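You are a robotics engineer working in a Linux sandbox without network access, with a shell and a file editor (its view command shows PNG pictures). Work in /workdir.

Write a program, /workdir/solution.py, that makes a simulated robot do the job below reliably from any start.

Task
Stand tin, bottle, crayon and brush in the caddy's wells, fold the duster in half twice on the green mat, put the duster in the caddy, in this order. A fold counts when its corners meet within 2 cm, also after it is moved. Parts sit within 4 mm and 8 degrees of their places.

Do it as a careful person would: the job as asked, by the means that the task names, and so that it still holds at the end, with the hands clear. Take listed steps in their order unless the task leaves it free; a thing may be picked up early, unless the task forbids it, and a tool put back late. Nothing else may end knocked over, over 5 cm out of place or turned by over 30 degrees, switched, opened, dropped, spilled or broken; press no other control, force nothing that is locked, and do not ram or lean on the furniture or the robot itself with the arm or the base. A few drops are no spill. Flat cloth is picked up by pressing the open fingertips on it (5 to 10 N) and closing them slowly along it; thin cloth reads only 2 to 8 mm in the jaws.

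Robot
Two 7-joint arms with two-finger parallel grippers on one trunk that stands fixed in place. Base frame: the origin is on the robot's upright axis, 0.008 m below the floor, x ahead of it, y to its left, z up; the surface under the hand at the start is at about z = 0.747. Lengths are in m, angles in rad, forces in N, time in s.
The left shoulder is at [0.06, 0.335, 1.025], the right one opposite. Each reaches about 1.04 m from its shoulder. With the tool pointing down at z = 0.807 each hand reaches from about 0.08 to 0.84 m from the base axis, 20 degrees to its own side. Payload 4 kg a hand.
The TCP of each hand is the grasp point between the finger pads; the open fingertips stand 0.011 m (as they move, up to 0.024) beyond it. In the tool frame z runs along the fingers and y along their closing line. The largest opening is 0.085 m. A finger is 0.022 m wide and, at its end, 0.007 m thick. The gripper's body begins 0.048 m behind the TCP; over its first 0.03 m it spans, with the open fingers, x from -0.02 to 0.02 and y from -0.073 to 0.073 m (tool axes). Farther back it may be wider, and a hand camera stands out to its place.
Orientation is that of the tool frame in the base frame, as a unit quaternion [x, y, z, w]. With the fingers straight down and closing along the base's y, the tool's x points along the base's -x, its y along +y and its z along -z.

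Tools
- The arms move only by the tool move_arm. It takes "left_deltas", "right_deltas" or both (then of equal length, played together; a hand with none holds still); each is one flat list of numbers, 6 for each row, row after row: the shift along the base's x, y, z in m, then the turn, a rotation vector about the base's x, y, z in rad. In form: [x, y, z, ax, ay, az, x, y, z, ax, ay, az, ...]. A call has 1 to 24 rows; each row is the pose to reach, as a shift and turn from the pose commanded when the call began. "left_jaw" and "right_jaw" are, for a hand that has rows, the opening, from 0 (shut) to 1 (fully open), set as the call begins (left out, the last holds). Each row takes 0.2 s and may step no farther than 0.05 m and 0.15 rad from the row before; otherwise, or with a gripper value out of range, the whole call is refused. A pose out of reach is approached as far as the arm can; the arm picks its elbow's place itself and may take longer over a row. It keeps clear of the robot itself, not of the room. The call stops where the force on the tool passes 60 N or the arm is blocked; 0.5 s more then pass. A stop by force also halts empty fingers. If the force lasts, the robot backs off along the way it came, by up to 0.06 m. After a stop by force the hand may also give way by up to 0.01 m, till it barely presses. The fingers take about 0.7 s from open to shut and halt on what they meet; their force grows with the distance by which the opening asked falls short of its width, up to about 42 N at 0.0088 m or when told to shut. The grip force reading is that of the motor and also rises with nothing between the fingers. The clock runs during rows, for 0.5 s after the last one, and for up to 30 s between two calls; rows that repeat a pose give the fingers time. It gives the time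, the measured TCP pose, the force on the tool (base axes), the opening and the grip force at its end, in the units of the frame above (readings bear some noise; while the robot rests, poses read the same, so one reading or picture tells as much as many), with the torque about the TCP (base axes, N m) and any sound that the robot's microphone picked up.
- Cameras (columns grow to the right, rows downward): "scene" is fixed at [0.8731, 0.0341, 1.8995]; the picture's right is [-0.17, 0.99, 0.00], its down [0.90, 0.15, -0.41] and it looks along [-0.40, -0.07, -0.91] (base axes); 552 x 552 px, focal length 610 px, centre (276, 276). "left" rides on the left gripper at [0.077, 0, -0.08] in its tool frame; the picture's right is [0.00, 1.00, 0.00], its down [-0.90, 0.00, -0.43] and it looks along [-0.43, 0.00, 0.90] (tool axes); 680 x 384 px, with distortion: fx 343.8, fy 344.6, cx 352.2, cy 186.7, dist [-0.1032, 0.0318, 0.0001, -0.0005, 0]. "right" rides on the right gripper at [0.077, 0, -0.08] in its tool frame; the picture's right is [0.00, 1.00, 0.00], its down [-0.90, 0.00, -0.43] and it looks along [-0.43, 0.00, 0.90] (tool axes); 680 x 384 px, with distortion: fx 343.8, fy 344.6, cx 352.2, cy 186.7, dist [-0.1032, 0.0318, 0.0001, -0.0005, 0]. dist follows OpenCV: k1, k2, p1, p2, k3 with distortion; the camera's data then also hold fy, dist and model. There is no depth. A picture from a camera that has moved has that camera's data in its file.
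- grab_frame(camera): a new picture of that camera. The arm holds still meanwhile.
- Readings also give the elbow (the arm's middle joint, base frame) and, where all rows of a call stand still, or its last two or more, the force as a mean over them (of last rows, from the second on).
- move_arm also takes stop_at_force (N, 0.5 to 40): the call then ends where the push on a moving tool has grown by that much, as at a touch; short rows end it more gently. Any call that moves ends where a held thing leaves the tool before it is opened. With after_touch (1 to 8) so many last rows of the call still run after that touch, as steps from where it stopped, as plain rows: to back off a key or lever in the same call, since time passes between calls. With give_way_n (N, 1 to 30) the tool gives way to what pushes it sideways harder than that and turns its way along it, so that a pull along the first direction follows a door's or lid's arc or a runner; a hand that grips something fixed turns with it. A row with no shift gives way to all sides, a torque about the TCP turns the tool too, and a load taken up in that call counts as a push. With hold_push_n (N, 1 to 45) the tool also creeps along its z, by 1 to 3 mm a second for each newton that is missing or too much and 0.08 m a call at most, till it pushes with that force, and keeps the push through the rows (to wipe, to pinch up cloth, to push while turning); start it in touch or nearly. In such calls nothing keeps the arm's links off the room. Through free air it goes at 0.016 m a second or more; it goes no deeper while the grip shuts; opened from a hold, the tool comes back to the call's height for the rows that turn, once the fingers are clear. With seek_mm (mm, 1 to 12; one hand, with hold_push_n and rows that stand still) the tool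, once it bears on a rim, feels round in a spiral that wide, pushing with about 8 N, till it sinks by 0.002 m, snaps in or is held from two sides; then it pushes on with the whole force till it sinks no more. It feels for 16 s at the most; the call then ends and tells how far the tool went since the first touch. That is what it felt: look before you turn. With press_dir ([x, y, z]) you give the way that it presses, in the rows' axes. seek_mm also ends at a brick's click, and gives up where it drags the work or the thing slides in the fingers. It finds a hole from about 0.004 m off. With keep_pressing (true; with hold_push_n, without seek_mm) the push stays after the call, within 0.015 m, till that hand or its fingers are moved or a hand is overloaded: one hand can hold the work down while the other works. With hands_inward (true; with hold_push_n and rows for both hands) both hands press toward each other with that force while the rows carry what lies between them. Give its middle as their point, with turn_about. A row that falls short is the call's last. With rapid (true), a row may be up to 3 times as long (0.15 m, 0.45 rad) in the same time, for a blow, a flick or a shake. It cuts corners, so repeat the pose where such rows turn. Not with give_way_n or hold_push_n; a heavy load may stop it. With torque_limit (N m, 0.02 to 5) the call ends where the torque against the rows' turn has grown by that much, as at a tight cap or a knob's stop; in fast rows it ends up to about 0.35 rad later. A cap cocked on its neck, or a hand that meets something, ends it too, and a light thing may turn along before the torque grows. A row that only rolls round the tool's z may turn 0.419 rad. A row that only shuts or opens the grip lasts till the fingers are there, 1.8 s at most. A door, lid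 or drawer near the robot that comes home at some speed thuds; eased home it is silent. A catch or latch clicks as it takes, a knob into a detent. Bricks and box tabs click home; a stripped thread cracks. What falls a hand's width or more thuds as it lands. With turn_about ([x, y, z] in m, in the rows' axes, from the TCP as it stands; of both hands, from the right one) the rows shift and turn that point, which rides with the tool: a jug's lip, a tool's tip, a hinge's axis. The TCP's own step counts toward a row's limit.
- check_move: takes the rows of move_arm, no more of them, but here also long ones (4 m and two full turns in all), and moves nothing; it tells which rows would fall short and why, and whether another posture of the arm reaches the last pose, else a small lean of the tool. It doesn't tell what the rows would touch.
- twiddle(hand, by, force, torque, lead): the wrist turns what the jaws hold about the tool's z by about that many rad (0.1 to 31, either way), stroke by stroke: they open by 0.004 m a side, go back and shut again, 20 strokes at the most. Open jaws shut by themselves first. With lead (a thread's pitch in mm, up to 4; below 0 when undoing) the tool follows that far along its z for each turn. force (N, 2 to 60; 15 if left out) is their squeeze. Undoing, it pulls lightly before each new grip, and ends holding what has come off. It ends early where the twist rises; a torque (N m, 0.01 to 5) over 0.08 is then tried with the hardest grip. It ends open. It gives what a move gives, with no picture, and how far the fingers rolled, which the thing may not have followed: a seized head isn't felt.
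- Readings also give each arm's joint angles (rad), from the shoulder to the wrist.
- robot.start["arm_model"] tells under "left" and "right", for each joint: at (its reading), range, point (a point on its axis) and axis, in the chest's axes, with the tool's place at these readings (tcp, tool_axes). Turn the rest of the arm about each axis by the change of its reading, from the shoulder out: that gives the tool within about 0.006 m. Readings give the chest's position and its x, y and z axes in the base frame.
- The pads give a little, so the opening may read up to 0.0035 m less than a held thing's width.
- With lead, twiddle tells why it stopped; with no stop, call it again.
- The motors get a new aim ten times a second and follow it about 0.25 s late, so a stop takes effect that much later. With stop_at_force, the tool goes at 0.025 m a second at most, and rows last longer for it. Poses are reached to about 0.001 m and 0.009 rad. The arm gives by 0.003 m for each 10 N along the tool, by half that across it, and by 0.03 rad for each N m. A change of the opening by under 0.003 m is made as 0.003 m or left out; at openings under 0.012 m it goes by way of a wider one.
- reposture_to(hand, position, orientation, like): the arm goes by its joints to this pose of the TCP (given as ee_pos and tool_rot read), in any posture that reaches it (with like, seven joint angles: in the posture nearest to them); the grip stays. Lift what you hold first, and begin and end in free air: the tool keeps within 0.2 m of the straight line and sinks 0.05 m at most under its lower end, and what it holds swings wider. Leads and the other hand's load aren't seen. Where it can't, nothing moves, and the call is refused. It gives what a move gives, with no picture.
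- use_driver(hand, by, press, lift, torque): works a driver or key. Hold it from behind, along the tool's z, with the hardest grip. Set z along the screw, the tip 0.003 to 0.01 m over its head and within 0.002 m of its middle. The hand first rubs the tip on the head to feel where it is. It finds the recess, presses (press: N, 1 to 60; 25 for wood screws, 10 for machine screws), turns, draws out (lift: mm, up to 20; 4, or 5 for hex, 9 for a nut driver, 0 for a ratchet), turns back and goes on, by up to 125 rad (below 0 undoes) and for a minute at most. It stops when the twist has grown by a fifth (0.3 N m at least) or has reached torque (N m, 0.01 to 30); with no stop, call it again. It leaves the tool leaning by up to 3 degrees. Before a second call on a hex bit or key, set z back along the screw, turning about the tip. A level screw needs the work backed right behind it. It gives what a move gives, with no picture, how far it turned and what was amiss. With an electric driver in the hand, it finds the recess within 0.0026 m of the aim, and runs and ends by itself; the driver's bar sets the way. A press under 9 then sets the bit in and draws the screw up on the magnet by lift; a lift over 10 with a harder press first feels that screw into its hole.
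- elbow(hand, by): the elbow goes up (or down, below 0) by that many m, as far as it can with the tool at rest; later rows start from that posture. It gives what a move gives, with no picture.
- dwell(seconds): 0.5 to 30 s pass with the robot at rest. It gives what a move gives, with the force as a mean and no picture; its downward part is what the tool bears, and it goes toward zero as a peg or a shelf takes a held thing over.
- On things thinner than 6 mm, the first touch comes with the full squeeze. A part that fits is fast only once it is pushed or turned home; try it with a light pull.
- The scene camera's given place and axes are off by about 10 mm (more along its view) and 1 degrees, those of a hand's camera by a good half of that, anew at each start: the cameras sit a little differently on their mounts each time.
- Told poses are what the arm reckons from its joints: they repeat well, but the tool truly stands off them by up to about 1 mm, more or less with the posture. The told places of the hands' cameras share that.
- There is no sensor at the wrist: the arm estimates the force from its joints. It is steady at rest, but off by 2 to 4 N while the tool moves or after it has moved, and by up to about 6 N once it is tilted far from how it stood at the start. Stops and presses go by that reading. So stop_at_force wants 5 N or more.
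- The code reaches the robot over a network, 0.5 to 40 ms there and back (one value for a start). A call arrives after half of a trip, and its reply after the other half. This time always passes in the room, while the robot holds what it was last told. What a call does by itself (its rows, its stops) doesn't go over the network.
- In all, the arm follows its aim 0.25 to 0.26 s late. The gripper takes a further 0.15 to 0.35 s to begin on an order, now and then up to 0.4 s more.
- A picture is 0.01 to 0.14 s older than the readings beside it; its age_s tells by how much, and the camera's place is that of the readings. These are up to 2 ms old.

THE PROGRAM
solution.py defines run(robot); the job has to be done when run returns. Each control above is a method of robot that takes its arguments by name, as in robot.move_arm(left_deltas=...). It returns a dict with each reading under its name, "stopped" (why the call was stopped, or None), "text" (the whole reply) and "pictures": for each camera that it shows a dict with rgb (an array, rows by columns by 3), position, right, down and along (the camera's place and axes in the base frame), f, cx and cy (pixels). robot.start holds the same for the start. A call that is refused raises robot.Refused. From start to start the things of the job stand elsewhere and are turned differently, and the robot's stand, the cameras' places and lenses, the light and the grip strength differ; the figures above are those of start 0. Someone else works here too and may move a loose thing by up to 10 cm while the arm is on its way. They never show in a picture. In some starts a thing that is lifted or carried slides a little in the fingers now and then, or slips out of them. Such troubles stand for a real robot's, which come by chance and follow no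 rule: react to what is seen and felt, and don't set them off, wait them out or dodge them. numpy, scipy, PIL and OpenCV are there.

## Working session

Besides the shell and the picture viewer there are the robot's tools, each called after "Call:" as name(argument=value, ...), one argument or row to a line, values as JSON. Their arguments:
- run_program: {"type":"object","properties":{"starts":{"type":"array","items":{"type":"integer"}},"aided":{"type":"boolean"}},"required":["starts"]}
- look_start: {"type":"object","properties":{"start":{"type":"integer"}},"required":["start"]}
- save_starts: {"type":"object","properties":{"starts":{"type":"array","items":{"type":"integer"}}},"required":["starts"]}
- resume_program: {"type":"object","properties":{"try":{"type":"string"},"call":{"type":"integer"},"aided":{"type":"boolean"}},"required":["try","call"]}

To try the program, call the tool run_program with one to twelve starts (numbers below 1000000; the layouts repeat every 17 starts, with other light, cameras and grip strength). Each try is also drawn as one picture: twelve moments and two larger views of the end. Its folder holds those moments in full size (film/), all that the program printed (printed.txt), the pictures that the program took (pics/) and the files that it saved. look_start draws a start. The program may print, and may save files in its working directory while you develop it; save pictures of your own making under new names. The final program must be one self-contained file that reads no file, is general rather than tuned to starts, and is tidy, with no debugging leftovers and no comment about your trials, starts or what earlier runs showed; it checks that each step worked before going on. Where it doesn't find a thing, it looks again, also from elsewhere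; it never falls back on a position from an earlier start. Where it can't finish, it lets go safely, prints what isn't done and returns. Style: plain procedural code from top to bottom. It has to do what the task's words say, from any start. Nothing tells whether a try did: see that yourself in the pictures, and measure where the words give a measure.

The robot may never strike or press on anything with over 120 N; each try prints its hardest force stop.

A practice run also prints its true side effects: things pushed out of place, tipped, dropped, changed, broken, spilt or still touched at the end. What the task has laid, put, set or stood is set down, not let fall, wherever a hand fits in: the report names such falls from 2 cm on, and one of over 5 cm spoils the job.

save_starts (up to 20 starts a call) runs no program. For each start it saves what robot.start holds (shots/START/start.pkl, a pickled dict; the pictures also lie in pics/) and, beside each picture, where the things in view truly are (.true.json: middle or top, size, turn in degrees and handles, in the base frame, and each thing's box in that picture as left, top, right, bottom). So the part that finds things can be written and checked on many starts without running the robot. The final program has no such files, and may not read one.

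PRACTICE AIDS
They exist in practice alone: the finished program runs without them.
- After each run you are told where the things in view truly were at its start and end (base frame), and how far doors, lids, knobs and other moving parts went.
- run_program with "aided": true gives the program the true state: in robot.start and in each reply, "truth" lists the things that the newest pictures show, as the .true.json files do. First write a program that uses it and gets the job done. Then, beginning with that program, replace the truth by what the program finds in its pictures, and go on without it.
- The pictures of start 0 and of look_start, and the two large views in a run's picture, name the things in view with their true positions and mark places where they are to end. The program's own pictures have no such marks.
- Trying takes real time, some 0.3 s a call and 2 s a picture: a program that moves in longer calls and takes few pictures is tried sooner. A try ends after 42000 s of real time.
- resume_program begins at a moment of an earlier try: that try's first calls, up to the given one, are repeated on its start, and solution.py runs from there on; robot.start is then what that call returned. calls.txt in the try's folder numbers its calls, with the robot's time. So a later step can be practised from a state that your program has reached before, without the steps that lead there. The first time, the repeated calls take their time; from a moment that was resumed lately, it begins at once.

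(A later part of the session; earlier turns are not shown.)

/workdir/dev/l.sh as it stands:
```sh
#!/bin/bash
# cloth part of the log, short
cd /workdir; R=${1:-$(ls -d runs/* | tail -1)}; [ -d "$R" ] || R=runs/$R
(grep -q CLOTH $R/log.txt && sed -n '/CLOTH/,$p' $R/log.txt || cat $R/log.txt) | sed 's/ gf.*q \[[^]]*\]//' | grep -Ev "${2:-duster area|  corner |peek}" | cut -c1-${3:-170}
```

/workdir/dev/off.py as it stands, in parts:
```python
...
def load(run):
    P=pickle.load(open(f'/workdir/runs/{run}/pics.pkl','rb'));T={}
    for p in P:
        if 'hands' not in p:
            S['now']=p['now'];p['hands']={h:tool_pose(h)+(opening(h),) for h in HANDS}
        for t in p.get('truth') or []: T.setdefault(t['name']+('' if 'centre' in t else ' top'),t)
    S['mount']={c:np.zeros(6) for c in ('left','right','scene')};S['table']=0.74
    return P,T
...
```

```bash
cd /workdir/dev; cat d_stand.py
```

```text
# ---------------------------------------------------------------- getting to know the bench

def look_from(hand, target, distance, aside=0.0, lean=0.0):
    """A picture of the target, with the camera turned `aside` from the arm's own direction."""
    travel(hand, *viewpoint(hand, target, distance, bearing(target - SHOULDER[hand]) + aside, lean), JAW)
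    return look(hand)


def survey(hand, round_=0):
    """Pictures from high up that together show the mat; each round looks from other places."""
    park(other_hand(hand))
    places = placed(S["mat"], [[-0.14 + 0.07 * (round_ % 2), y, 0] for y in (0.15, -0.12)])
    return [look_from(hand, place, 0.46, S["mat"][2] - bearing(place - SHOULDER[hand]) + 0.4 * round_, 0.3) for place in places]


def locate_caddy(views):
    """Find the caddy in these pictures or in new ones, and then in one from right above it."""
    for round_ in range(3):
        rough = rough_caddy(views)
        for _ in range(2):
            if rough is not None:
                view = look_from("right", at_height(rough, CADDY_TOP), 0.38, 0.5 * round_, 0.3)
                frame = find_caddy(view)
                if frame is not None:
                    S["caddy"] = frame
                    return view
                rough = rough_caddy([view])
        views = survey("right", round_)
    raise RuntimeError("the caddy was not found")


def feel_table():
    """The mat's height from a light touch on the tray's floor, or None."""
    park("left")
    spot = placed(S["caddy"], TRAY + (TRAY_FLOOR + tip_reach(0) + 0.012) * UP)
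    spot -= 0.05 * heading(bearing(spot - SHOULDER["right"]))
    travel("right", spot, reaching("right", spot + 0.1 * UP, tool_axes(0.0)), 0.0)
    touched = not shift("right", -0.024 * UP, speed=0.012, stop_at_force=6)
    height = tool_pose("right")[0][2] - tip_reach(0) + 0.0005 - TRAY_FLOOR
    return height if touched and abs(height - S["table"]) < 0.008 else None


def learn_bench():
    """Find mat, caddy and things, and work out how the cameras sit on the hands."""
    move(jaws={hand: JAW for hand in HANDS}, wait=2,
         **{hand: [(np.array([0.56, -0.23 * SENSE[hand], 1.16]), tool_axes(0, 0.45))] for hand in HANDS})
    overview = [look(hand) for hand in HANDS]
    S["mat"] = find_mat(overview)
    if S["mat"] is None:
        S["mat"] = find_mat(overview + [look("scene")])
    if S["mat"] is None:
        raise RuntimeError("the green mat was not found")
    for round_ in range(3):
        park("left")
        views = [locate_caddy(overview)]
        views += [look_from("right", placed(S["caddy"], [0, y, CADDY_TOP]), 0.25, aside + 0.2 * round_)
                  for y, aside in ((0.09, -1.6), (-0.03, -0.2), (0.09, 1.1), (0.05, 2.3))]
        park("right")
        views += [look_from("left", at_height(S["caddy"], CADDY_TOP), 0.33, aside + 0.2 * round_) for aside in (1.3, 0, -1.6)]
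        frame = calibrate(views, S["caddy"])
        if frame is not None:
            break
        S["mount"] = {camera: np.zeros(6) for camera in S["mount"]}
        S["table"] = TABLE_GUESS
    else:
        raise RuntimeError("the cameras could not be checked against the caddy")
    S["caddy"] = frame
    print('cal0', S["caddy"].round(4), round(S["table"], 4))  # DBG
    frame = calibrate(views, frame, feel_table())
    S["caddy"] = S["caddy"] if frame is None else frame
    S["mat"] = find_mat(overview)
    print('cal', S["caddy"].round(4), round(S["table"], 4), S["mat"].round(3), tr('caddy'))  # DBG
    views = overview + survey("right")
    for name, thing in THINGS.items():
        S["poses"][name] = next(iter(likely_places(views[1:], thing, False)), None)
    note_duster(views)


def note_duster(views):
    """Remember where the duster lies, so that the fingers keep off it."""
    grid = level_grid(S["mat"], 0.55, 0.004, 0.008)
    on_mat = (np.abs(local(S["mat"], grid)[..., :2]) < MAT_HALF).all(-1)
    patch = largest_patch(ndimage.binary_opening((colour_map(views, "yellow", grid)[0] > 0.7) & on_mat, np.ones((2, 2))))
    heights = np.minimum(ndimage.distance_transform_edt(patch) * 0.006, 0.05)
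    S["heap"] = (grid + heights[..., None] * UP)[::2, ::2][patch[::2, ::2]]


# ---------------------------------------------------------------- standing the things in their wells

def well_place(name, height):
    return placed(S["caddy"], [THINGS[name]["well"], WELL_ROW, height])


def obstacles(name):
    """Points on the other things, the caddy and the duster."""
    points = [body(THINGS[other], pose) for other, pose in S["poses"].items() if other != name and pose is not None]
    caddy = [outline(*CADDY_HALF, 0, z, 0.008)[0] for z in (0.01, CADDY_TOP - 0.002)]
    caddy += [[[x, y, CADDY_TOP - 0.002] for x in np.linspace(-0.11, 0.11, 23) for y in (0.078, 0.1, 0.125)]]
    return np.vstack(points + [placed(S["caddy"], np.vstack(caddy)), S["heap"]])


def clearance(place, axes, width, points):
    """How far the gripper and its camera stay from these points."""
    tip, inner = tip_reach(width), width / 2
    own = (points - place) @ axes
    own[:, 1] = np.abs(own[:, 1])
    boxes = np.array([[[-0.011, inner - 0.008, tip - 0.016], [0.011, inner + 0.010, tip]],
                      [[-0.012, inner - 0.008, tip - 0.036], [0.012, inner + 0.018, tip - 0.016]],
                      [[-0.02, 0.0, -0.08], [0.02, max(inner + 0.034, 0.062), tip - 0.05]],
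                      [[-0.02, inner, tip - 0.05], [0.02, inner + 0.034, tip - 0.036]],
                      [[-0.047, 0.0, -0.3], [0.047, 0.064, -0.07]],
                      [[0.04, 0.0, -0.18], [0.11, 0.04, -0.068]]])[:, :, None]
    return np.linalg.norm(np.maximum(np.maximum(boxes[:, 0] - own, own - boxes[:, 1]), 0), axis=-1).min()


def grips(thing, pose, lean):
    """The tool poses with this lean that hold the thing by two opposite sides, as (place, axes, width)."""
    top, radius = thing["profile"][-1][0], max(row[1] for row in thing["profile"])
    upright = abs(pose[1][2, 2]) > 0.7
    if any(thing["core"]):
        yaws = bearing(pose[1][:, 0]) + np.pi / 2 * np.array([0, 1, 2, 3] if upright else [1, 3])
    else:
        yaws = np.arange(24) * np.pi / 12 if upright else bearing(pose[1][:, 2]) + np.array([0, np.pi])
    for yaw in yaws:
        axes = tool_axes(yaw, lean)
        width = 2 * (radius + np.abs(axes[:, 1] @ pose[1])[:2] @ thing["core"])
        dip = 0.011 * abs(np.sin(lean))
        if top > 0.04:
            spot, beyond = pose[0] + 0.039 * pose[1][:, 2], 0.010
        else:
            spot, beyond = pose[0] + (0.0205 + dip * upright) * pose[1][:, 2], 0.0045
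        lowest = body(thing, pose)[:, 2].min() + 0.0015
        spot[2] += max(0, lowest - (spot[2] - beyond * np.cos(lean) - dip))
        yield spot + (beyond - tip_reach(width)) * axes[:, 2], axes, width


def merit(hand, place, axes, width, points):
    """How good a tool pose is for taking or leaving a thing; below 0 it can't be used."""
    if not (in_reach(hand, place, axes) and in_reach(hand, place + 0.09 * UP, axes)):
        return -1.0
    room = min(clearance(place - back * axes[:, 2], axes, width, points) for back in (0, 0.02, 0.05))
    twist = abs(arm_angles(hand, place, axes)[3])
    return 1 + min(room, 0.012) / 0.004 - 0.03 * twist ** 2 - 0.6 * (twist > 2.4)


def plan_carry(hand, name, pose, goal, tips=(0.0,), yaws=np.arange(24) * np.pi / 12):
    """The best way to take the thing and leave its lowest middle at the goal, tipped by one of `tips`.

    Gives (merit, tool pose that takes it, width, tool pose that leaves it), or None."""
    thing, points, best = THINGS[name], obstacles(name), None
    for tip in tips:
        for lean in ((0, 0.15, 0.3, 0.45, 0.6) if tip == 0 else (-0.4, -0.55)):
            for place, axes, width in grips(thing, pose, lean):
                taking = merit(hand, place, axes, width + 0.02, points) - abs(lean)
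                tipped = turn(tip * axes[:, 1])
                if taking < 0 or best and taking + 4 < best[0] or tip and (tipped @ pose[1])[2, 2] < pose[1][2, 2] + 0.9:
                    continue
                for yaw in yaws:
                    spin = turn([0, 0, yaw - bearing((tipped @ pose[1])[:, 0])]) @ tipped
                    hanging = (body(thing, pose) - place) @ spin.T
                    end = goal - np.r_[(spin @ (middle_of(thing, pose) - place))[:2], hanging[:, 2].min()]
                    leaving = merit(hand, end, spin @ axes, width + 0.012, points[points[:, 2] > goal[2] + 0.014])
                    if leaving > 0 and (best is None or taking + leaving > best[0]):
                        best = (taking + leaving, (place, axes), width, (end, spin @ axes))
    return best


def free_places(name, near):
    """Places on the mat in both hands' reach with room round them, the nearest first."""
    places = level_grid([0.48, 0.0], 0.2, 0.04, 0).reshape(-1, 3)
    places = places[(np.abs(local(S["mat"], places)[:, :2]) < MAT_HALF - 0.06).all(1) & (ground(places) == 0)]
    room = np.linalg.norm((places[:, None] - obstacles(name))[..., :2], axis=-1).min(1)
    return places[np.argsort(0.1 * np.linalg.norm(places - near, axis=1) - np.minimum(room, 0.10))]


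def plan_step(name, pose):
    """The next carry that brings the thing nearer to standing in its well, as (hand, plan, whether it ends in the well)."""
    thing = THINGS[name]
    if pose[1][2, 2] > 0.7:
        yaws = S["caddy"][2] + np.pi / 2 + (np.array([0, np.pi]) if any(thing["core"]) else np.arange(24) * np.pi / 12)
        for hand in HANDS[::-1]:
            plan = plan_carry(hand, name, pose, well_place(name, WELL_FLOOR), yaws=yaws)
            if plan:
                return hand, plan, True
    goals = free_places(name, pose[0])[:2]
    for tip in (np.pi / 2, 0.0):
        yaws = np.arange(24) * np.pi / 12 if tip else np.arange(-2, 3) * 0.25 - np.pi / 2
        plans = [(hand, plan_carry(hand, name, pose, goal, (tip,), yaws), False) for hand in HANDS for goal in goals]
        if any(each[1] for each in plans):
            return max((each for each in plans if each[1]), key=lambda each: each[1][0])
    raise RuntimeError(f"the {name} is out of reach")


def look_at_thing(name, near, aside=-1.1):
    hand = "right" if np.linalg.norm((near - SHOULDER["right"])[:2]) < 0.85 else "left"
    park(other_hand(hand))
    return look_from(hand, at_height(near, 0.03), 0.22, aside)


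def locate_thing(name):
    """The thing's pose from a close look; where it is not as last seen, search the whole mat for it."""
    thing, last = THINGS[name], S["poses"][name]
    if last is not None:
        view = look_at_thing(name, middle_of(thing, last))
        pose = spot_thing(view, thing, middle_of(thing, last))
        if pose:
            return pose
    for round_ in range(3):
        views = survey(HANDS[round_ != 1], round_)
        note_duster(views)
        for fallen in (False, True):
            for guess in likely_places(views, thing, fallen):
                near = middle_of(thing, guess)
                view = look_at_thing(name, near, (-1.1, 1.1, 0.0)[round_])
                pose = spot_thing(view, thing, near)
                if pose:
                    return pose
    raise RuntimeError(f"the {name} was not found")


def take_thing(hand, name, grip, width):
    """Close the fingers on the thing, unless it is no longer where it was seen."""
    thing, (place, axes) = THINGS[name], grip
    clear = body(thing, S["poses"][name])[:, 2].max() + 0.04 - place[2]
    if not travel(hand, place - clear / -axes[2, 2] * axes[:, 2], axes, width + 0.02):
        return False
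    for final in (False, True):
        rating, pose = rate_thing(look(hand), thing, S["poses"][name])
        off = pose[0] - S["poses"][name][0]
        print('   take', round(rating, 2), (off * 1000).round(1), (1000 * (middle_of(thing, pose) - tr(name, 'centre'))).round(1))  # DBG
        if rating < 0.15 or np.linalg.norm(off) > 0.005:
            return False
        S["poses"][name], place = pose, place + off
        if not final and not go(hand, place, axes, speed=0.025, stop_at_force=10, wait=1):
            return False
    set_jaw(hand, width - 0.007)
    return abs(opening(hand) - width) < 0.004


def in_hand(hand, held):
    """The pose of a thing that lies at `held` in the tool's frame."""
    place, axes = tool_pose(hand)
    return place + axes @ held[0], axes @ held[1]


def in_tool(hand, pose):
    place, axes = tool_pose(hand)
    return (pose[0] - place) @ axes, axes.T @ pose[1]


def seen_in_hand(view, hand, thing, held):
    """Where the thing shows in the fingers, which let it slide down and turn a little between them; None if it doesn't."""
    (foot, axes), across = in_hand(hand, held), tool_pose(hand)[1][:, 1]
    level = unit(np.cross(UP, across))
    frame = np.column_stack([level, across, np.cross(level, across)])
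    fits = []
    for slide in (0.0, -0.004, 0.004, 0.008, 0.012, 0.016, 0.02, 0.024):
        pose, share = fit_thing(view, thing, (foot + slide * frame[:, 2], axes),
                                np.array([0.0005, 0.0003, 0.002, 0.004, 0.02, 0.015]), frame, (6, 3, 2.5))
        fits.append((share - 2 * abs(slide) - 0.5 * np.linalg.norm(pose[1][:, 2] - axes[:, 2]), pose))
        if share > 0.92:
            break
    share, pose = max(fits, key=lambda fit: fit[0])
    print('   in hand', round(share, 2), len(fits), (1000 * (in_tool(hand, pose)[0] - held[0])).round(1), np.degrees(Rotation.from_matrix(in_tool(hand, pose)[1] @ held[1].T).as_rotvec()).round(1))  # DBG
    return in_tool(hand, pose) if share > 0.5 else None


def lower_thing(hand, held, height):
    """Lower the held thing till it bears, and give the height of its foot then."""
    shift(hand, (S["table"] + height - 0.004 - in_hand(hand, held)[0][2]) * UP, speed=0.012, stop_at_force=6)
    return in_hand(hand, held)[0][2] - S["table"]


def insert_thing(hand, name, held, width, first_sight):
    """Line the held thing up with its well and lower it in. Tells whether it went down to the well's floor."""
    thing = THINGS[name]
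    for attempt in range(4):
        view = look(hand)
        frame, share = fit_caddy(view, S["caddy"], 8)
        print('   caddy', round(share, 2), (1000 * (frame - S["caddy"])).round(1))  # DBG
        sight = seen_in_hand(view, hand, thing, held)
        if share < 0.4 or abs(opening(hand) - width) > 0.004:
            return False
        S["caddy"] = frame
        if sight and (first_sight is None or np.linalg.norm(body(thing, sight) - body(thing, first_sight), axis=1).max() > 0.0012):
            held = first_sight = sight
        foot, axes = in_hand(hand, held)
        print('   held err', (1000 * (middle_of(thing, (foot, axes)) - tr(name, 'centre'))).round(1), 'tilt', np.degrees(np.arccos(min(1, axes[2, 2]))).round(1), tr(name, 'tilt'))  # DBG
        spin = turn(np.cross(axes[:, 2], UP))
        if any(thing["core"]):
            spin = turn([0, 0, wrap(frame[2] + np.pi / 2 - bearing((spin @ axes)[:, 0]), np.pi)]) @ spin
        axes = spin @ tool_pose(hand)[1]
        settle(hand, well_place(name, CADDY_TOP + 0.003) - axes @ held[0], axes)
        height = lower_thing(hand, held, WELL_FLOOR)
        print('   lowered', round(height, 4))  # DBG
        if height > CADDY_TOP + 0.002:
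            foot, axes = in_hand(hand, held)
            held, height = in_tool(hand, (at_height(foot, CADDY_TOP), axes)), CADDY_TOP
        elif height > WELL_FLOOR + 0.005 and attempt > 0:
            shift(hand, 0.0, wait=5, hold_push_n=6, seek_mm=3 + attempt, press_dir=[0, 0, -1])
            height = in_hand(hand, held)[0][2] - S["table"]
            say('   seek %.4f' % height, hand)  # DBG
        if height < WELL_FLOOR + 0.005:
            return True
        shift(hand, (CADDY_TOP + 0.006 - height) * UP, speed=0.05, wait=1)
    return False


def passing_height(thing, held, width, mark, points):
    """The least height of the TCP at which the hand and the held thing pass over these points at a waymark."""
    place, axes = pose_at(mark)
    camera = [[0.11, y, -0.068] for y in (-0.04, 0.04)]
    hull = np.vstack([body(thing, held), camera] + finger_parts(width)) @ axes.T
    gaps = np.linalg.norm((points - place)[:, :2], axis=1)[:, None] - np.linalg.norm(hull[:, :2], axis=1)
    return 0.013 + (points[:, 2:] - hull[:, 2])[gaps < 0.018].max(initial=S["table"] - hull[:, 2].min())


def carry_thing(hand, name, held, end, above):
    """Carry the held thing to `above` over the tool pose `end`, by a low way that bends round what is tall."""
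    points = obstacles(name)
    first, last = waymarks(hand, [end])
    parts = np.linspace(0, 1, 3 + int(max(np.linalg.norm((last - first)[:3]) / 0.016, np.linalg.norm((last - first)[3:]) / 0.1)))
    side = np.r_[heading(bearing(last - first) + np.pi / 2), np.zeros(4)]
    ways = [first + np.outer(parts, last - first) + np.outer(np.sin(np.pi * parts), bow * side) for bow in (0, -0.05, 0.05, -0.1, 0.1)]
    costs = []
    for way in ways:
        needed = np.array([passing_height(THINGS[name], held, opening(hand), mark, points) for mark in way])
        needed[[0, -1]] = np.maximum(needed[[0, -1]], [first[2] + 0.01, last[2] + above])
        way[:, 2] = (needed - 0.6 * np.linalg.norm(way[:, None, :2] - way[:, :2], axis=-1)).max(1)
        length = np.linalg.norm(np.diff(way[:, :3], axis=0), axis=1).sum()
        usable = (np.abs(local(S["mat"], way[:, :3])[:, :2]) < MAT_HALF - 0.04).all() and all(in_reach(hand, *pose_at(mark)) for mark in way)
        costs.append(length * (way[:, 2].mean() - min(first[2], last[2])) + (not usable) * (1 + (way is not ways[0])))
    way = ways[np.argmin(costs)]
    return move(speed=0.12, wait=1, **{hand: [pose_at(mark) for mark in way]})


def let_go(hand, width):
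    """Open the fingers a little and draw them back."""
    set_jaw(hand, width + 0.012, wait=3)
    shift(hand, -0.055 * tool_pose(hand)[1][:, 2] + 0.01 * UP, speed=0.1)


def check_caddy(target, aside=-0.6):
    """A close picture of this place on the caddy (in its own frame), which is looked for anew if it has moved."""
    park("left")
    for _ in range(3):
        view = look_from("right", placed(S["caddy"], target), 0.26, aside)
        frame, share = fit_caddy(view, S["caddy"], 14)
        if share > 0.55:
            S["caddy"] = frame
            return view
        locate_caddy([view])
    raise RuntimeError("the caddy was lost from sight")


def is_seated(view, name):
    """Whether the picture shows the thing standing on the floor of its well."""
    thing = dict(THINGS[name], sunk=CADDY_TOP - WELL_FLOOR)
    home = (well_place(name, WELL_FLOOR), turn([0, 0, S["caddy"][2] + np.pi / 2]))
    pose, share = fit_thing(view, thing, home, np.array([0.001, 0.001, 0.0003, 0.01, 0.01, 0.02]), reaches=(4, 2.5, 2.5))
    score = likeness(view, thing, pose[0][None], pose[1])[0][0]
    top = pose[0] + (shape(thing)[0][-1][0] * [0.6, 0.6, 1]) @ pose[1].T
    coloured = sample(colours(view)[thing["profile"][-1][2]], project(view, top)).mean()
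    print('   seated?', name, round(share, 2), round(score, 2), round(coloured, 2), (1000 * (pose[0] - home[0])).round(1), tr(name))  # DBG
    seated = share > 0.6 and score > 0.07 and coloured > 0.4 and np.linalg.norm(pose[0] - home[0]) < 0.0045 and pose[1][2, 2] > np.cos(0.14)
    if seated:
        S["poses"][name] = pose
    return seated


def stands_in_well(name):
    return any(is_seated(check_caddy([THINGS[name]["well"] / 2, WELL_ROW - 0.02, CADDY_TOP], aside), name) for aside in (-0.6, 0.8))


def stand_thing(name):
    """Stand one thing in its well; one that has fallen is first stood up on the mat."""
    thing = THINGS[name]
    for _ in range(10):
        pose = S["poses"][name] = locate_thing(name)
        hand, (_, grip, width, end), to_well = plan_step(name, pose)
        print(name, S["now"]["time"], hand, to_well, 'merit', round(_, 2), 'lean', np.linalg.norm(split_turn(grip[1])[1]).round(2), 'yaws', round(split_turn(grip[1])[0], 2), round(split_turn(end[1])[0], 2))  # DBG
        park(other_hand(hand))
        if not take_thing(hand, name, grip, width):
            let_go(hand, width + 0.008)
            continue
        grip, held = tool_pose(hand), in_tool(hand, S["poses"][name])
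        squared = turn(np.cross(held[1][:, 2], unit(held[1][:, 2] * [1, 0, 1]))) @ held[1]
        held = (middle_of(thing, held) * [1, 0, 1] - middle_of(thing, (0, squared)), squared)
        sight = seen_in_hand(look(hand), hand, thing, held)
        arrived = carry_thing(hand, name, held, end, CADDY_TOP - WELL_FLOOR + 0.015)
        done = arrived and to_well and insert_thing(hand, name, held, width, sight)
        if not done and opening(hand) > width - 0.005:
            if to_well or not arrived:
                spare = free_places(name, grip[0])[0] - np.r_[middle_of(thing, pose)[:2], body(thing, pose)[:, 2].min()]
                end = (grip[0] + spare, grip[1])
                carry_thing(hand, name, held, end, 0.015)
            go(hand, end[0] + 0.02 * UP, end[1], speed=0.08)
            shift(hand, -0.026 * UP, speed=0.012, stop_at_force=6)
        S["poses"][name] = in_hand(hand, held)
        let_go(hand, width)
        if to_well and stands_in_well(name):
            return
    raise RuntimeError(f"the {name} would not go into its well")
```

```bash
cd /workdir; for r in 100_start2 102_start4 103_start12; do echo $r; dev/l.sh $r "duster area|  corner |peek|left the tool" 220; done
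```

```text
100_start2
  3    nipped [[-3, -3, 6], [-9, -4, 8], [0, -2, 1], [-2, 1, 1]] [0.0021, 0.0849]
  4    raised [[-11, -33, 6], [-18, -33, 8], [-9, -32, 1], [-10, -29, 1]] [0.0021, 0.0852]
  6    under [[-11, -35, 6], [-17, -34, 8], [-8, -34, 1], [-10, -30, 1]] [0.0021, 0.0852]
  8 on pad [23 13]
  9    traced [[-5, -28, 6], [-11, -28, 8], [-3, -28, 1], [-3, -25, 1]] [0.0852, 0.0852]
 10    closed [[-3, -33, 6], [-9, -32, 8], [0, -31, 1], [-1, -29, 1]] [0.0852, 0.0033]
 10 LAID 0.0027 [[-1, -2, 6], [-4, 3, 8], [3, -2, 1], [3, 0, 1]]
 12 STOWED [0.156 0.16 ] area 0.240 gaps [8, 2, 13, 10, 8, 14] z [14. 15.  6.  6.] 0.101 off [ 15 -13   9]
 12    own [[3, -1, 14], [-3, -6, 15], [1, 3, 6], [0, 5, 6]]
 12 result True
102_start4
  0 CLOTH [0.541 0.129 0.223]
  2 ROUND 0 332.5 area 1.01 1111 h [ 2 18  1  2] depth [4 4 6 3] [315 318 313 318] [442 452] True 2/3 4/1 1/2 2/1
  2    by hem
  2    pinched {'right': ([0.703, 0.019], 0.0023), 'left': ([0.611, 0.275], 0.0)}
  4 ROUND 1 359.4 area 0.97 1111 h [ 1 -3  1  5] depth [4 4 7 8] [306 315 315 306] [434 443] True 2/5 7/1 0/1 7/1
  4 FLAT 359.4
  4    pinched {'left': ([0.498, 0.221], 0.002), 'right': ([0.571, -0.008], 0.002)}
  5 FOLD1 [0.16  0.328] area 0.497 gaps [8, 6, 310, 313, 316, 307] z [5. 1. 7. 5.]
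  7    crease [[-4, 0, 6], [-10, -4, 1], [-320, -5, 7], [-317, 1, 5]] [0.0852, 0.0279]
 10    traced [12 20] [[-9, -1, 6], [-15, -5, 1], [-317, -5, 15], [-317, -6, 16]] [0.0852, 0.002]
 11    closed [[-10, -2, 6], [-15, -6, 1], [-314, -4, 13], [-318, -6, 17]] [0.0023, 0.002]
 13    aim [ 0.61884466 -0.01317905  0.74296365] [[-12, -2, 5], [-17, -6, 1], [-42, -4, 51], [-41, -6, 53]] [0.002, 0.002]
 14    down [[-6, -4, 5], [-11, -7, 1], [-15, -7, 18], [-13, -9, 20]] [0.002, 0.002]
 15    right off [[-6, -4, 5], [-11, -7, 1], [-14, -6, 18], [-13, -9, 20]] [0.002, 0.016]
 16    away [[-6, -4, 3], [-11, -7, 1], [-7, -5, 10], [-2, -6, 6]] [0.014, 0.0848]
 16   !reposture 466.5 right [0.7426, -0.2147, 0.9759] F [-1.3, 0.3, 0.3] w 0.0848 
 19 FOLD2 [0.163 0.156] area 0.249 gaps [6, 6, 10, 5, 7, 10] z [ 3.  1. 10.  6.] [[1, 2, 3], [-5, -1, 1], [0, 1, 10], [4, -1, 6]]
 19   !short [0.408 0.017 0.878] 473.9 right [0.4146, 0.0159, 0.8863] F [1.3, 1.7, 0.9] w 0.0848 ["right hand out of reach, approached as far as the arm can: row 6 (row 6: the arm would meet the robot's body; short by 0.
 19   !short [0.408 0.017 0.865] 474.6 right [0.4147, 0.016, 0.8864] F [0.8, 2.0, 1.4] w 0.0848 ["right hand out of reach, approached as far as the arm can: row 1 (row 1: the arm would meet the robot's body; short by 0.0
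 20    nipped [[-6, -1, 3], [-12, -4, 1], [-8, -2, 9], [-2, -5, 6]] [0.0075, 0.0848]
 21    raised [[-13, -14, 4], [-19, -16, 1], [-15, -14, 9], [-10, -18, 6]] [0.0032, 0.0848]
 22   !short [0.497 0.08  0.787] 491.1 right [0.4146, 0.016, 0.8864] F [0.8, 1.8, 1.6] w 0.0848 ["right hand out of reach, approached as far as the arm can: row 1 (row 1: the arm would meet the robot's body; short by 0.0
 22   !reposture 501.5 right [0.2999, -0.5602, 1.103] F [1.1, 0.9, -0.6] w 0.0848 
 25 FOLD2 [0.162 0.159] area 0.244 gaps [7, 7, 10, 5, 6, 11] z [3. 1. 9. 6.] [[1, 1, 3], [-5, -2, 1], [-1, 2, 9], [5, -1, 6]]
 25   !short [0.408 0.038 0.878] 523.4 right [0.4156, 0.0317, 0.8885] F [0.0, 1.2, 0.4] w 0.0848 ["right hand out of reach, approached as far as the arm can: row 7 (row 7: the arm would meet the robot's body; short by 0.
 25   !short [0.408 0.038 0.865] 524.1 right [0.4156, 0.0321, 0.8885] F [0.6, 0.9, 0.4] w 0.0848 ["right hand out of reach, approached as far as the arm can: row 1 (row 1: the arm would meet the robot's body; short by 0.
 26    nipped [[0, 0, 3], [-7, -3, 1], [-3, 1, 9], [4, -1, 6]] [0.0036, 0.0848]
 27    raised [[-6, -26, 3], [-13, -28, 1], [-11, -26, 8], [-3, -28, 5]] [0.0032, 0.0848]
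 28   !short [0.515 0.071 0.787] 551.5 right [0.5001, 0.0839, 0.7855] F [-20.8, 13.3, -0.4] w 0.0848 
 28   !short [0.456 0.107 0.796] 552.8 right [0.4708, 0.0933, 0.7966] F [0.9, 0.3, -0.5] w 0.0848 
 28   !stop 554.4 right [0.4612, 0.0856, 0.8347] F [-0.2, 1.7, -0.1] w 0.0848 ['stops so far: 1', 'stopped in row 3 (right hand): the arm was blocked (hand on the other arm); the commanded pose is now the measured one']
 31 FOLD2 [0.164 0.165] area 0.241 gaps [7, 13, 10, 4, 9, 11] z [3. 1. 8. 5.] [[2, -1, 3], [-5, -3, 1], [-4, 6, 8], [6, -2, 5]]
 31   !short [0.397 0.086 0.878] 585.9 right [0.4123, 0.0701, 0.8979] F [0.9, 0.5, 0.7] w 0.0848 ["right hand out of reach, approached as far as the arm can: row 8 (row 8: the arm would meet the robot's body; short by 0.
 31   !short [0.397 0.086 0.865] 586.6 right [0.4125, 0.07, 0.8982] F [0.9, 0.5, 0.6] w 0.0848 ["right hand out of reach, approached as far as the arm can: row 1 (row 1: the arm would meet the robot's body; short by 0.02
 32    nipped [[4, -2, 3], [-2, -5, 1], [-3, 3, 7], [9, -4, 5]] [0.0044, 0.0848]
 33    raised [[3, -24, 3], [-3, -26, 1], [-4, -18, 7], [7, -26, 5]] [0.0036, 0.0848]
 34   !short [0.514 0.094 0.787] 614.9 right [0.506, 0.1, 0.7877] F [-14.2, 3.8, 2.7] w 0.0848 ['stops so far: 1']
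 34   !short [0.466 0.128 0.798] 616.4 right [0.4741, 0.1219, 0.7963] F [-1.2, 0.5, -0.1] w 0.0848 ['stops so far: 1']
 34   !stop 618.0 right [0.4638, 0.1118, 0.8293] F [-0.2, 0.8, -0.7] w 0.0848 ['stops so far: 2', 'stopped in row 3 (right hand): the arm was blocked (hand on the other arm); the commanded pose is now the measured one']
 37 FOLD2 [0.168 0.167] area 0.244 gaps [7, 14, 13, 4, 12, 11] z [3. 1. 7. 5.] [[2, -1, 3], [-4, -4, 1], [-5, 7, 7], [7, -1, 5]]
 38    nipped [[10, 1, 3], [4, -2, 1], [-2, 8, 7], [14, 1, 5]] [0.0044, 0.0848]
 39    raised [[7, -27, 3], [-1, -28, 1], [-4, -27, 5], [10, -38, 5]] [0.004, 0.0848]
 40   !short [0.53  0.086 0.787] 673.9 right [0.4902, 0.1269, 0.7973] F [-1.5, 0.3, -0.3] w 0.0848 ['right hand out of reach, approached as far as the arm can: row 11 (row 11: joint 4 at its end (1 is at the shoulder); s
 40   !short [0.471 0.171 0.807] 674.6 right [0.4897, 0.1279, 0.7979] F [-0.9, 0.2, -0.2] w 0.0848 ['right hand out of reach, approached as far as the arm can: row 1 (row 1: joint 4 at its end (1 is at the shoulder); sho
 40 REDO 692.0 [0.0335, 0.0848]
Traceback (most recent call last):
  File "solution.py", line 1987, in run
    put_duster_away()
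    ~~~~~~~~~~~~~~~^^
  File "solution.py", line 1881, in put_duster_away
    raise RuntimeError("the duster would not stay folded")
RuntimeError: the duster would not stay folded
103_start12
  0 CLOTH [0.51  0.271 0.135]
  2 ROUND 0 315.1 area 0.84 1101 h [0 1 8 3] depth [ 8  6 35 12] [272 300 279 305] [415 404] True 51/2 82/6 8/3 44/0
  2    by hem
  2    pinched {'left': ([0.348, 0.359], 0.002), 'right': ([0.377, 0.192], 0.002)}
  4 ROUND 1 355.8 area 0.71 1110 h [ 6  9 10  8] depth [30  4 21  6] [272 273 250 277] [342 412] True 
  4    by hem
  4    pinched {'right': ([0.587, 0.36], 0.0), 'left': ([0.359, 0.34], 0.002)}
  6 ROUND 2 387.5 area 0.71 1110 h [ 4 25  5  6] depth [35  7 24  5] [274 266 246 277] [336 412] True 
  6    pinched {'left': ([0.406, 0.149], 0.0016)}
  7    kite []
  8    kite []
  9    kite []
 11 ROUND 3 497.9 area 0.30 0000 h [22 -1  8  1] depth [51 69 27 16] [ 90 348 138 346] [358 371] True 
 11    pinched {'left': ([0.546, 0.179], 0.0)}
 13 ROUND 4 527.4 area 0.29 0000 h [17 -1  8  1] depth [44 69 18 21] [ 88 347 135 345] [357 367] True 
 13    pinched {'left': ([0.546, 0.184], 0.0)}
 15 ROUND 5 559.1 area 0.30 0000 h [15 -1 12  1] depth [43 69 21 20] [ 86 348 136 345] [358 368] True 
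 15    fetch left
 15    pinched {'left': ([0.568, 0.271], 0.0016)}
 17 ROUND 6 599.6 area 0.33 0110 h [17  6  8 20] depth [23 10 23 24] [169 223 141 209] [257 274] True 
 17    pinched {'left': ([0.511, 0.256], 0.002)}
 18    kite []
 19    kite []
 20    kite [[346, 399, 44, 80]]
 20    pinched {'right': ([0.544, 0.206], 0.0016)}
Traceback (most recent call last):
  File "solution.py", line 1987, in run
    put_duster_away()
    ~~~~~~~~~~~~~~~^^
  File "solution.py", line 1873, in put_duster_away
    tips = spread_duster(np.vstack([S["heap"], at_height(S["work"], 0)]).mean(0), anew=attempt > 0 or S.get('v', {}).get('anew'))
  File "solution.py", line 1621, in spread_duster
    raise RuntimeError("the duster would not lie flat")
RuntimeError: the duster would not lie flat
```

```bash
cd /workdir; cat runs/100_start2/moves.txt | cut -c1-170
```

```text
0 480.5 left [0.5399, 0.1918, 1.0864] [0.6, 0.5, 0.6, 1.2, -0.3, 1.6, -1.8] [0.1, -3.6, 1.0] 0.0852
0 480.5 right [0.5823, -0.0851, 1.0861] [0.4, 0.7, -0.0, 0.7, 0.0, 1.7, -1.9] [-0.2, 0.1, 1.9] 0.0852
2 484.5 right [0.4226, 0.0046, 0.8728] [1.7, 0.7, 0.9, 2.3, -0.2, -0.1, -2.2] [-1.4, -1.8, 1.6] 0.0849
2 485.4 right [0.4218, 0.0048, 0.8583] [1.7, 0.7, 0.9, 2.3, -0.2, -0.2, -2.2] [-1.6, -1.6, 1.3] 0.0852
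2 487.3 left [0.4524, 0.0901, 0.8718] [0.8, 0.5, 0.3, 1.8, -0.2, 0.8, -1.3] [0.7, 0.5, 2.7] 0.0363
2 488.7 left [0.4528, 0.0908, 0.7865] [0.7, 0.7, 0.3, 1.9, -0.3, 0.6, -1.3] [1.2, -0.4, 1.7] 0.0363
2 489.9 left [0.4521, 0.0903, 0.7648] [0.7, 0.7, 0.2, 1.9, -0.3, 0.5, -1.2] [2.5, -0.9, 2.9] 0.0363
2 491.7 left [0.4526, 0.0898, 0.761] [0.7, 0.7, 0.2, 1.9, -0.3, 0.5, -1.2] [0.9, -3.3, 6.4] 0.0363
2 493.1 left [0.4549, 0.0893, 0.7616] [0.7, 0.7, 0.2, 1.9, -0.3, 0.5, -1.2] [-1.1, -1.0, 9.8] 0.0303
2 494.8 left [0.4576, 0.0873, 0.7623] [0.7, 0.7, 0.2, 1.9, -0.4, 0.5, -1.2] [1.3, -1.1, 5.2] 0.024
2 496.2 left [0.4594, 0.086, 0.7622] [0.7, 0.7, 0.2, 1.9, -0.4, 0.5, -1.2] [1.6, -1.3, 6.6] 0.0165
2 497.6 left [0.4604, 0.085, 0.7622] [0.7, 0.7, 0.2, 1.9, -0.4, 0.4, -1.2] [1.5, 1.1, 6.7] 0.0117
2 499.4 left [0.4629, 0.0839, 0.7619] [0.6, 0.7, 0.2, 2.0, -0.4, 0.3, -1.2] [-0.6, -1.0, 7.2] 0.0021
3 501.6 left [0.4677, 0.1149, 0.8161] [-0.5, 0.8, -0.8, 2.1, -0.3, 0.2, -0.5] [3.7, -0.9, 0.9] 0.0021
5 507.9 right [0.4973, 0.0711, 0.7807] [1.2, 0.9, 0.2, 1.7, -2.0, -0.7, -0.7] [-11.4, -3.1, 1.2] 0.0852
6 509.3 right [0.5041, 0.032, 0.7803] [1.2, 0.9, 0.2, 1.7, -2.0, -0.7, -0.8] [-0.3, 0.3, 0.3] 0.0852
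6 510.8 left [0.4702, 0.1252, 0.7704] [-0.5, 1.0, -0.8, 2.1, -0.3, 0.1, -0.4] [4.6, -1.1, 4.6] 0.0021
6 512.9 left [0.4702, 0.1251, 0.7704] [-0.5, 1.0, -0.8, 2.1, -0.3, 0.1, -0.4] [4.5, -1.1, 4.5] 0.0159
6 514.5 left [0.4794, 0.1645, 0.8009] [-0.6, 0.9, -0.8, 2.1, -0.3, 0.2, -0.4] [2.6, 0.6, 4.6] 0.0159
6 515.5 left [0.4793, 0.1637, 0.8715] [-0.6, 0.7, -0.8, 2.0, -0.3, 0.4, -0.5] [3.6, 0.4, 3.2] 0.0159
6 518.3 left [0.3, 0.5601, 1.0571] [-1.5, 0.1, -0.8, 1.7, 0.1, 1.3, 0.7] [0.7, -0.2, 3.9] 0.0852
7 521.9 right [0.4851, 0.0099, 0.7808] [0.7, 0.8, -0.1, 2.2, -0.3, -0.6, -1.4] [-1.1, -3.2, 0.2] 0.0852
9 523.5 right [0.4851, 0.0099, 0.7808] [0.7, 0.8, -0.1, 2.2, -0.3, -0.6, -1.4] [-1.2, -3.3, 0.0] 0.0711
9 524.4 right [0.4778, 0.0054, 0.7812] [0.7, 0.8, -0.1, 2.3, -0.3, -0.7, -1.4] [0.4, -1.2, -0.8] 0.0711
9 525.9 right [0.4778, 0.0053, 0.7812] [0.7, 0.8, -0.1, 2.3, -0.3, -0.7, -1.4] [0.2, -1.2, -0.8] 0.0573
9 526.7 right [0.4705, 0.0009, 0.7794] [0.7, 0.8, -0.1, 2.3, -0.3, -0.7, -1.4] [-0.5, -1.8, -0.8] 0.0573
9 528.2 right [0.4707, 0.0018, 0.7793] [0.7, 0.8, -0.1, 2.3, -0.3, -0.7, -1.4] [-0.2, -2.2, -0.4] 0.0432
9 528.9 right [0.4655, -0.0025, 0.7769] [0.7, 0.8, -0.1, 2.3, -0.3, -0.7, -1.4] [0.3, -0.9, -0.6] 0.0432
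9 530.5 right [0.4652, -0.0025, 0.7763] [0.6, 0.8, -0.1, 2.3, -0.3, -0.8, -1.4] [-0.4, -1.9, -0.6] 0.0279
9 531.2 right [0.4596, -0.006, 0.7732] [0.7, 0.8, -0.1, 2.3, -0.3, -0.8, -1.4] [-1.4, -0.9, 0.2] 0.0279
9 532.9 right [0.4595, -0.0061, 0.7732] [0.7, 0.8, -0.1, 2.3, -0.3, -0.8, -1.4] [-1.4, -0.9, 0.2] 0.0141
9 533.8 right [0.4552, -0.0088, 0.7681] [0.7, 0.8, -0.2, 2.3, -0.3, -0.8, -1.4] [-0.6, -0.8, 1.8] 0.0141
9 535.9 right [0.4554, -0.0085, 0.7685] [0.7, 0.8, -0.2, 2.3, -0.3, -0.8, -1.4] [-0.7, -0.8, 2.2] 0.0033
9 536.7 right [0.4518, -0.0108, 0.7651] [0.7, 0.9, -0.2, 2.4, -0.3, -0.9, -1.4] [-0.7, -0.6, 2.5] 0.0033
10 541.7 right [0.5712, 0.0625, 1.0035] [0.8, 0.9, 0.4, 0.7, -0.3, 1.6, -1.5] [-0.4, -1.4, 0.4] 0.0027
10 546.5 right [0.4423, -0.1725, 1.0069] [0.4, 0.3, 0.0, 1.6, -0.0, 1.2, 0.6] [0.0, -0.2, 1.6] 0.0027
10 551.6 right [0.6722, -0.3375, 0.779] [-0.1, 1.2, 0.0, 0.6, -0.2, 1.6, 1.1] [-1.3, -1.1, 1.6] 0.0027
10 553.1 right [0.672, -0.3373, 0.7822] [-0.1, 1.2, 0.0, 0.6, -0.2, 1.6, 1.1] [-1.0, -0.9, -0.3] 0.0159
10 554.9 right [0.692, -0.3519, 0.8156] [-0.1, 1.2, 0.0, 0.5, -0.2, 1.7, 1.1] [-1.4, -0.7, 1.3] 0.0159
10 555.8 right [0.6921, -0.3515, 0.8711] [-0.1, 1.1, 0.0, 0.6, -0.2, 1.7, 1.1] [-0.9, -1.3, 1.0] 0.0159
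10 560.7 left [0.5714, -0.1414, 1.0864] [0.6, 0.8, -0.3, 0.6, 0.3, 1.5, -2.6] [1.2, -0.5, 2.5] 0.0852
10 560.7 right [0.6127, -0.4185, 1.0871] [0.1, 0.7, 0.6, 0.9, -0.3, 1.7, -1.1] [0.2, 0.8, -0.7] 0.0852
```

```bash
cd /workdir; python3 - <<'P'
import pickle,cv2,numpy as np
P=pickle.load(open('runs/100_start2/pics.pkl','rb'))
Q=pickle.load(open('runs/102_start4/pics.pkl','rb'))
ims=[P[3]['rgb'],P[4]['rgb'],P[5]['rgb'],Q[27]['rgb']]
o=np.vstack([np.hstack(ims[:2]),np.hstack(ims[2:])]);cv2.imwrite('dev/t.png',o[...,::-1])
P
```

```text
(no output)
```

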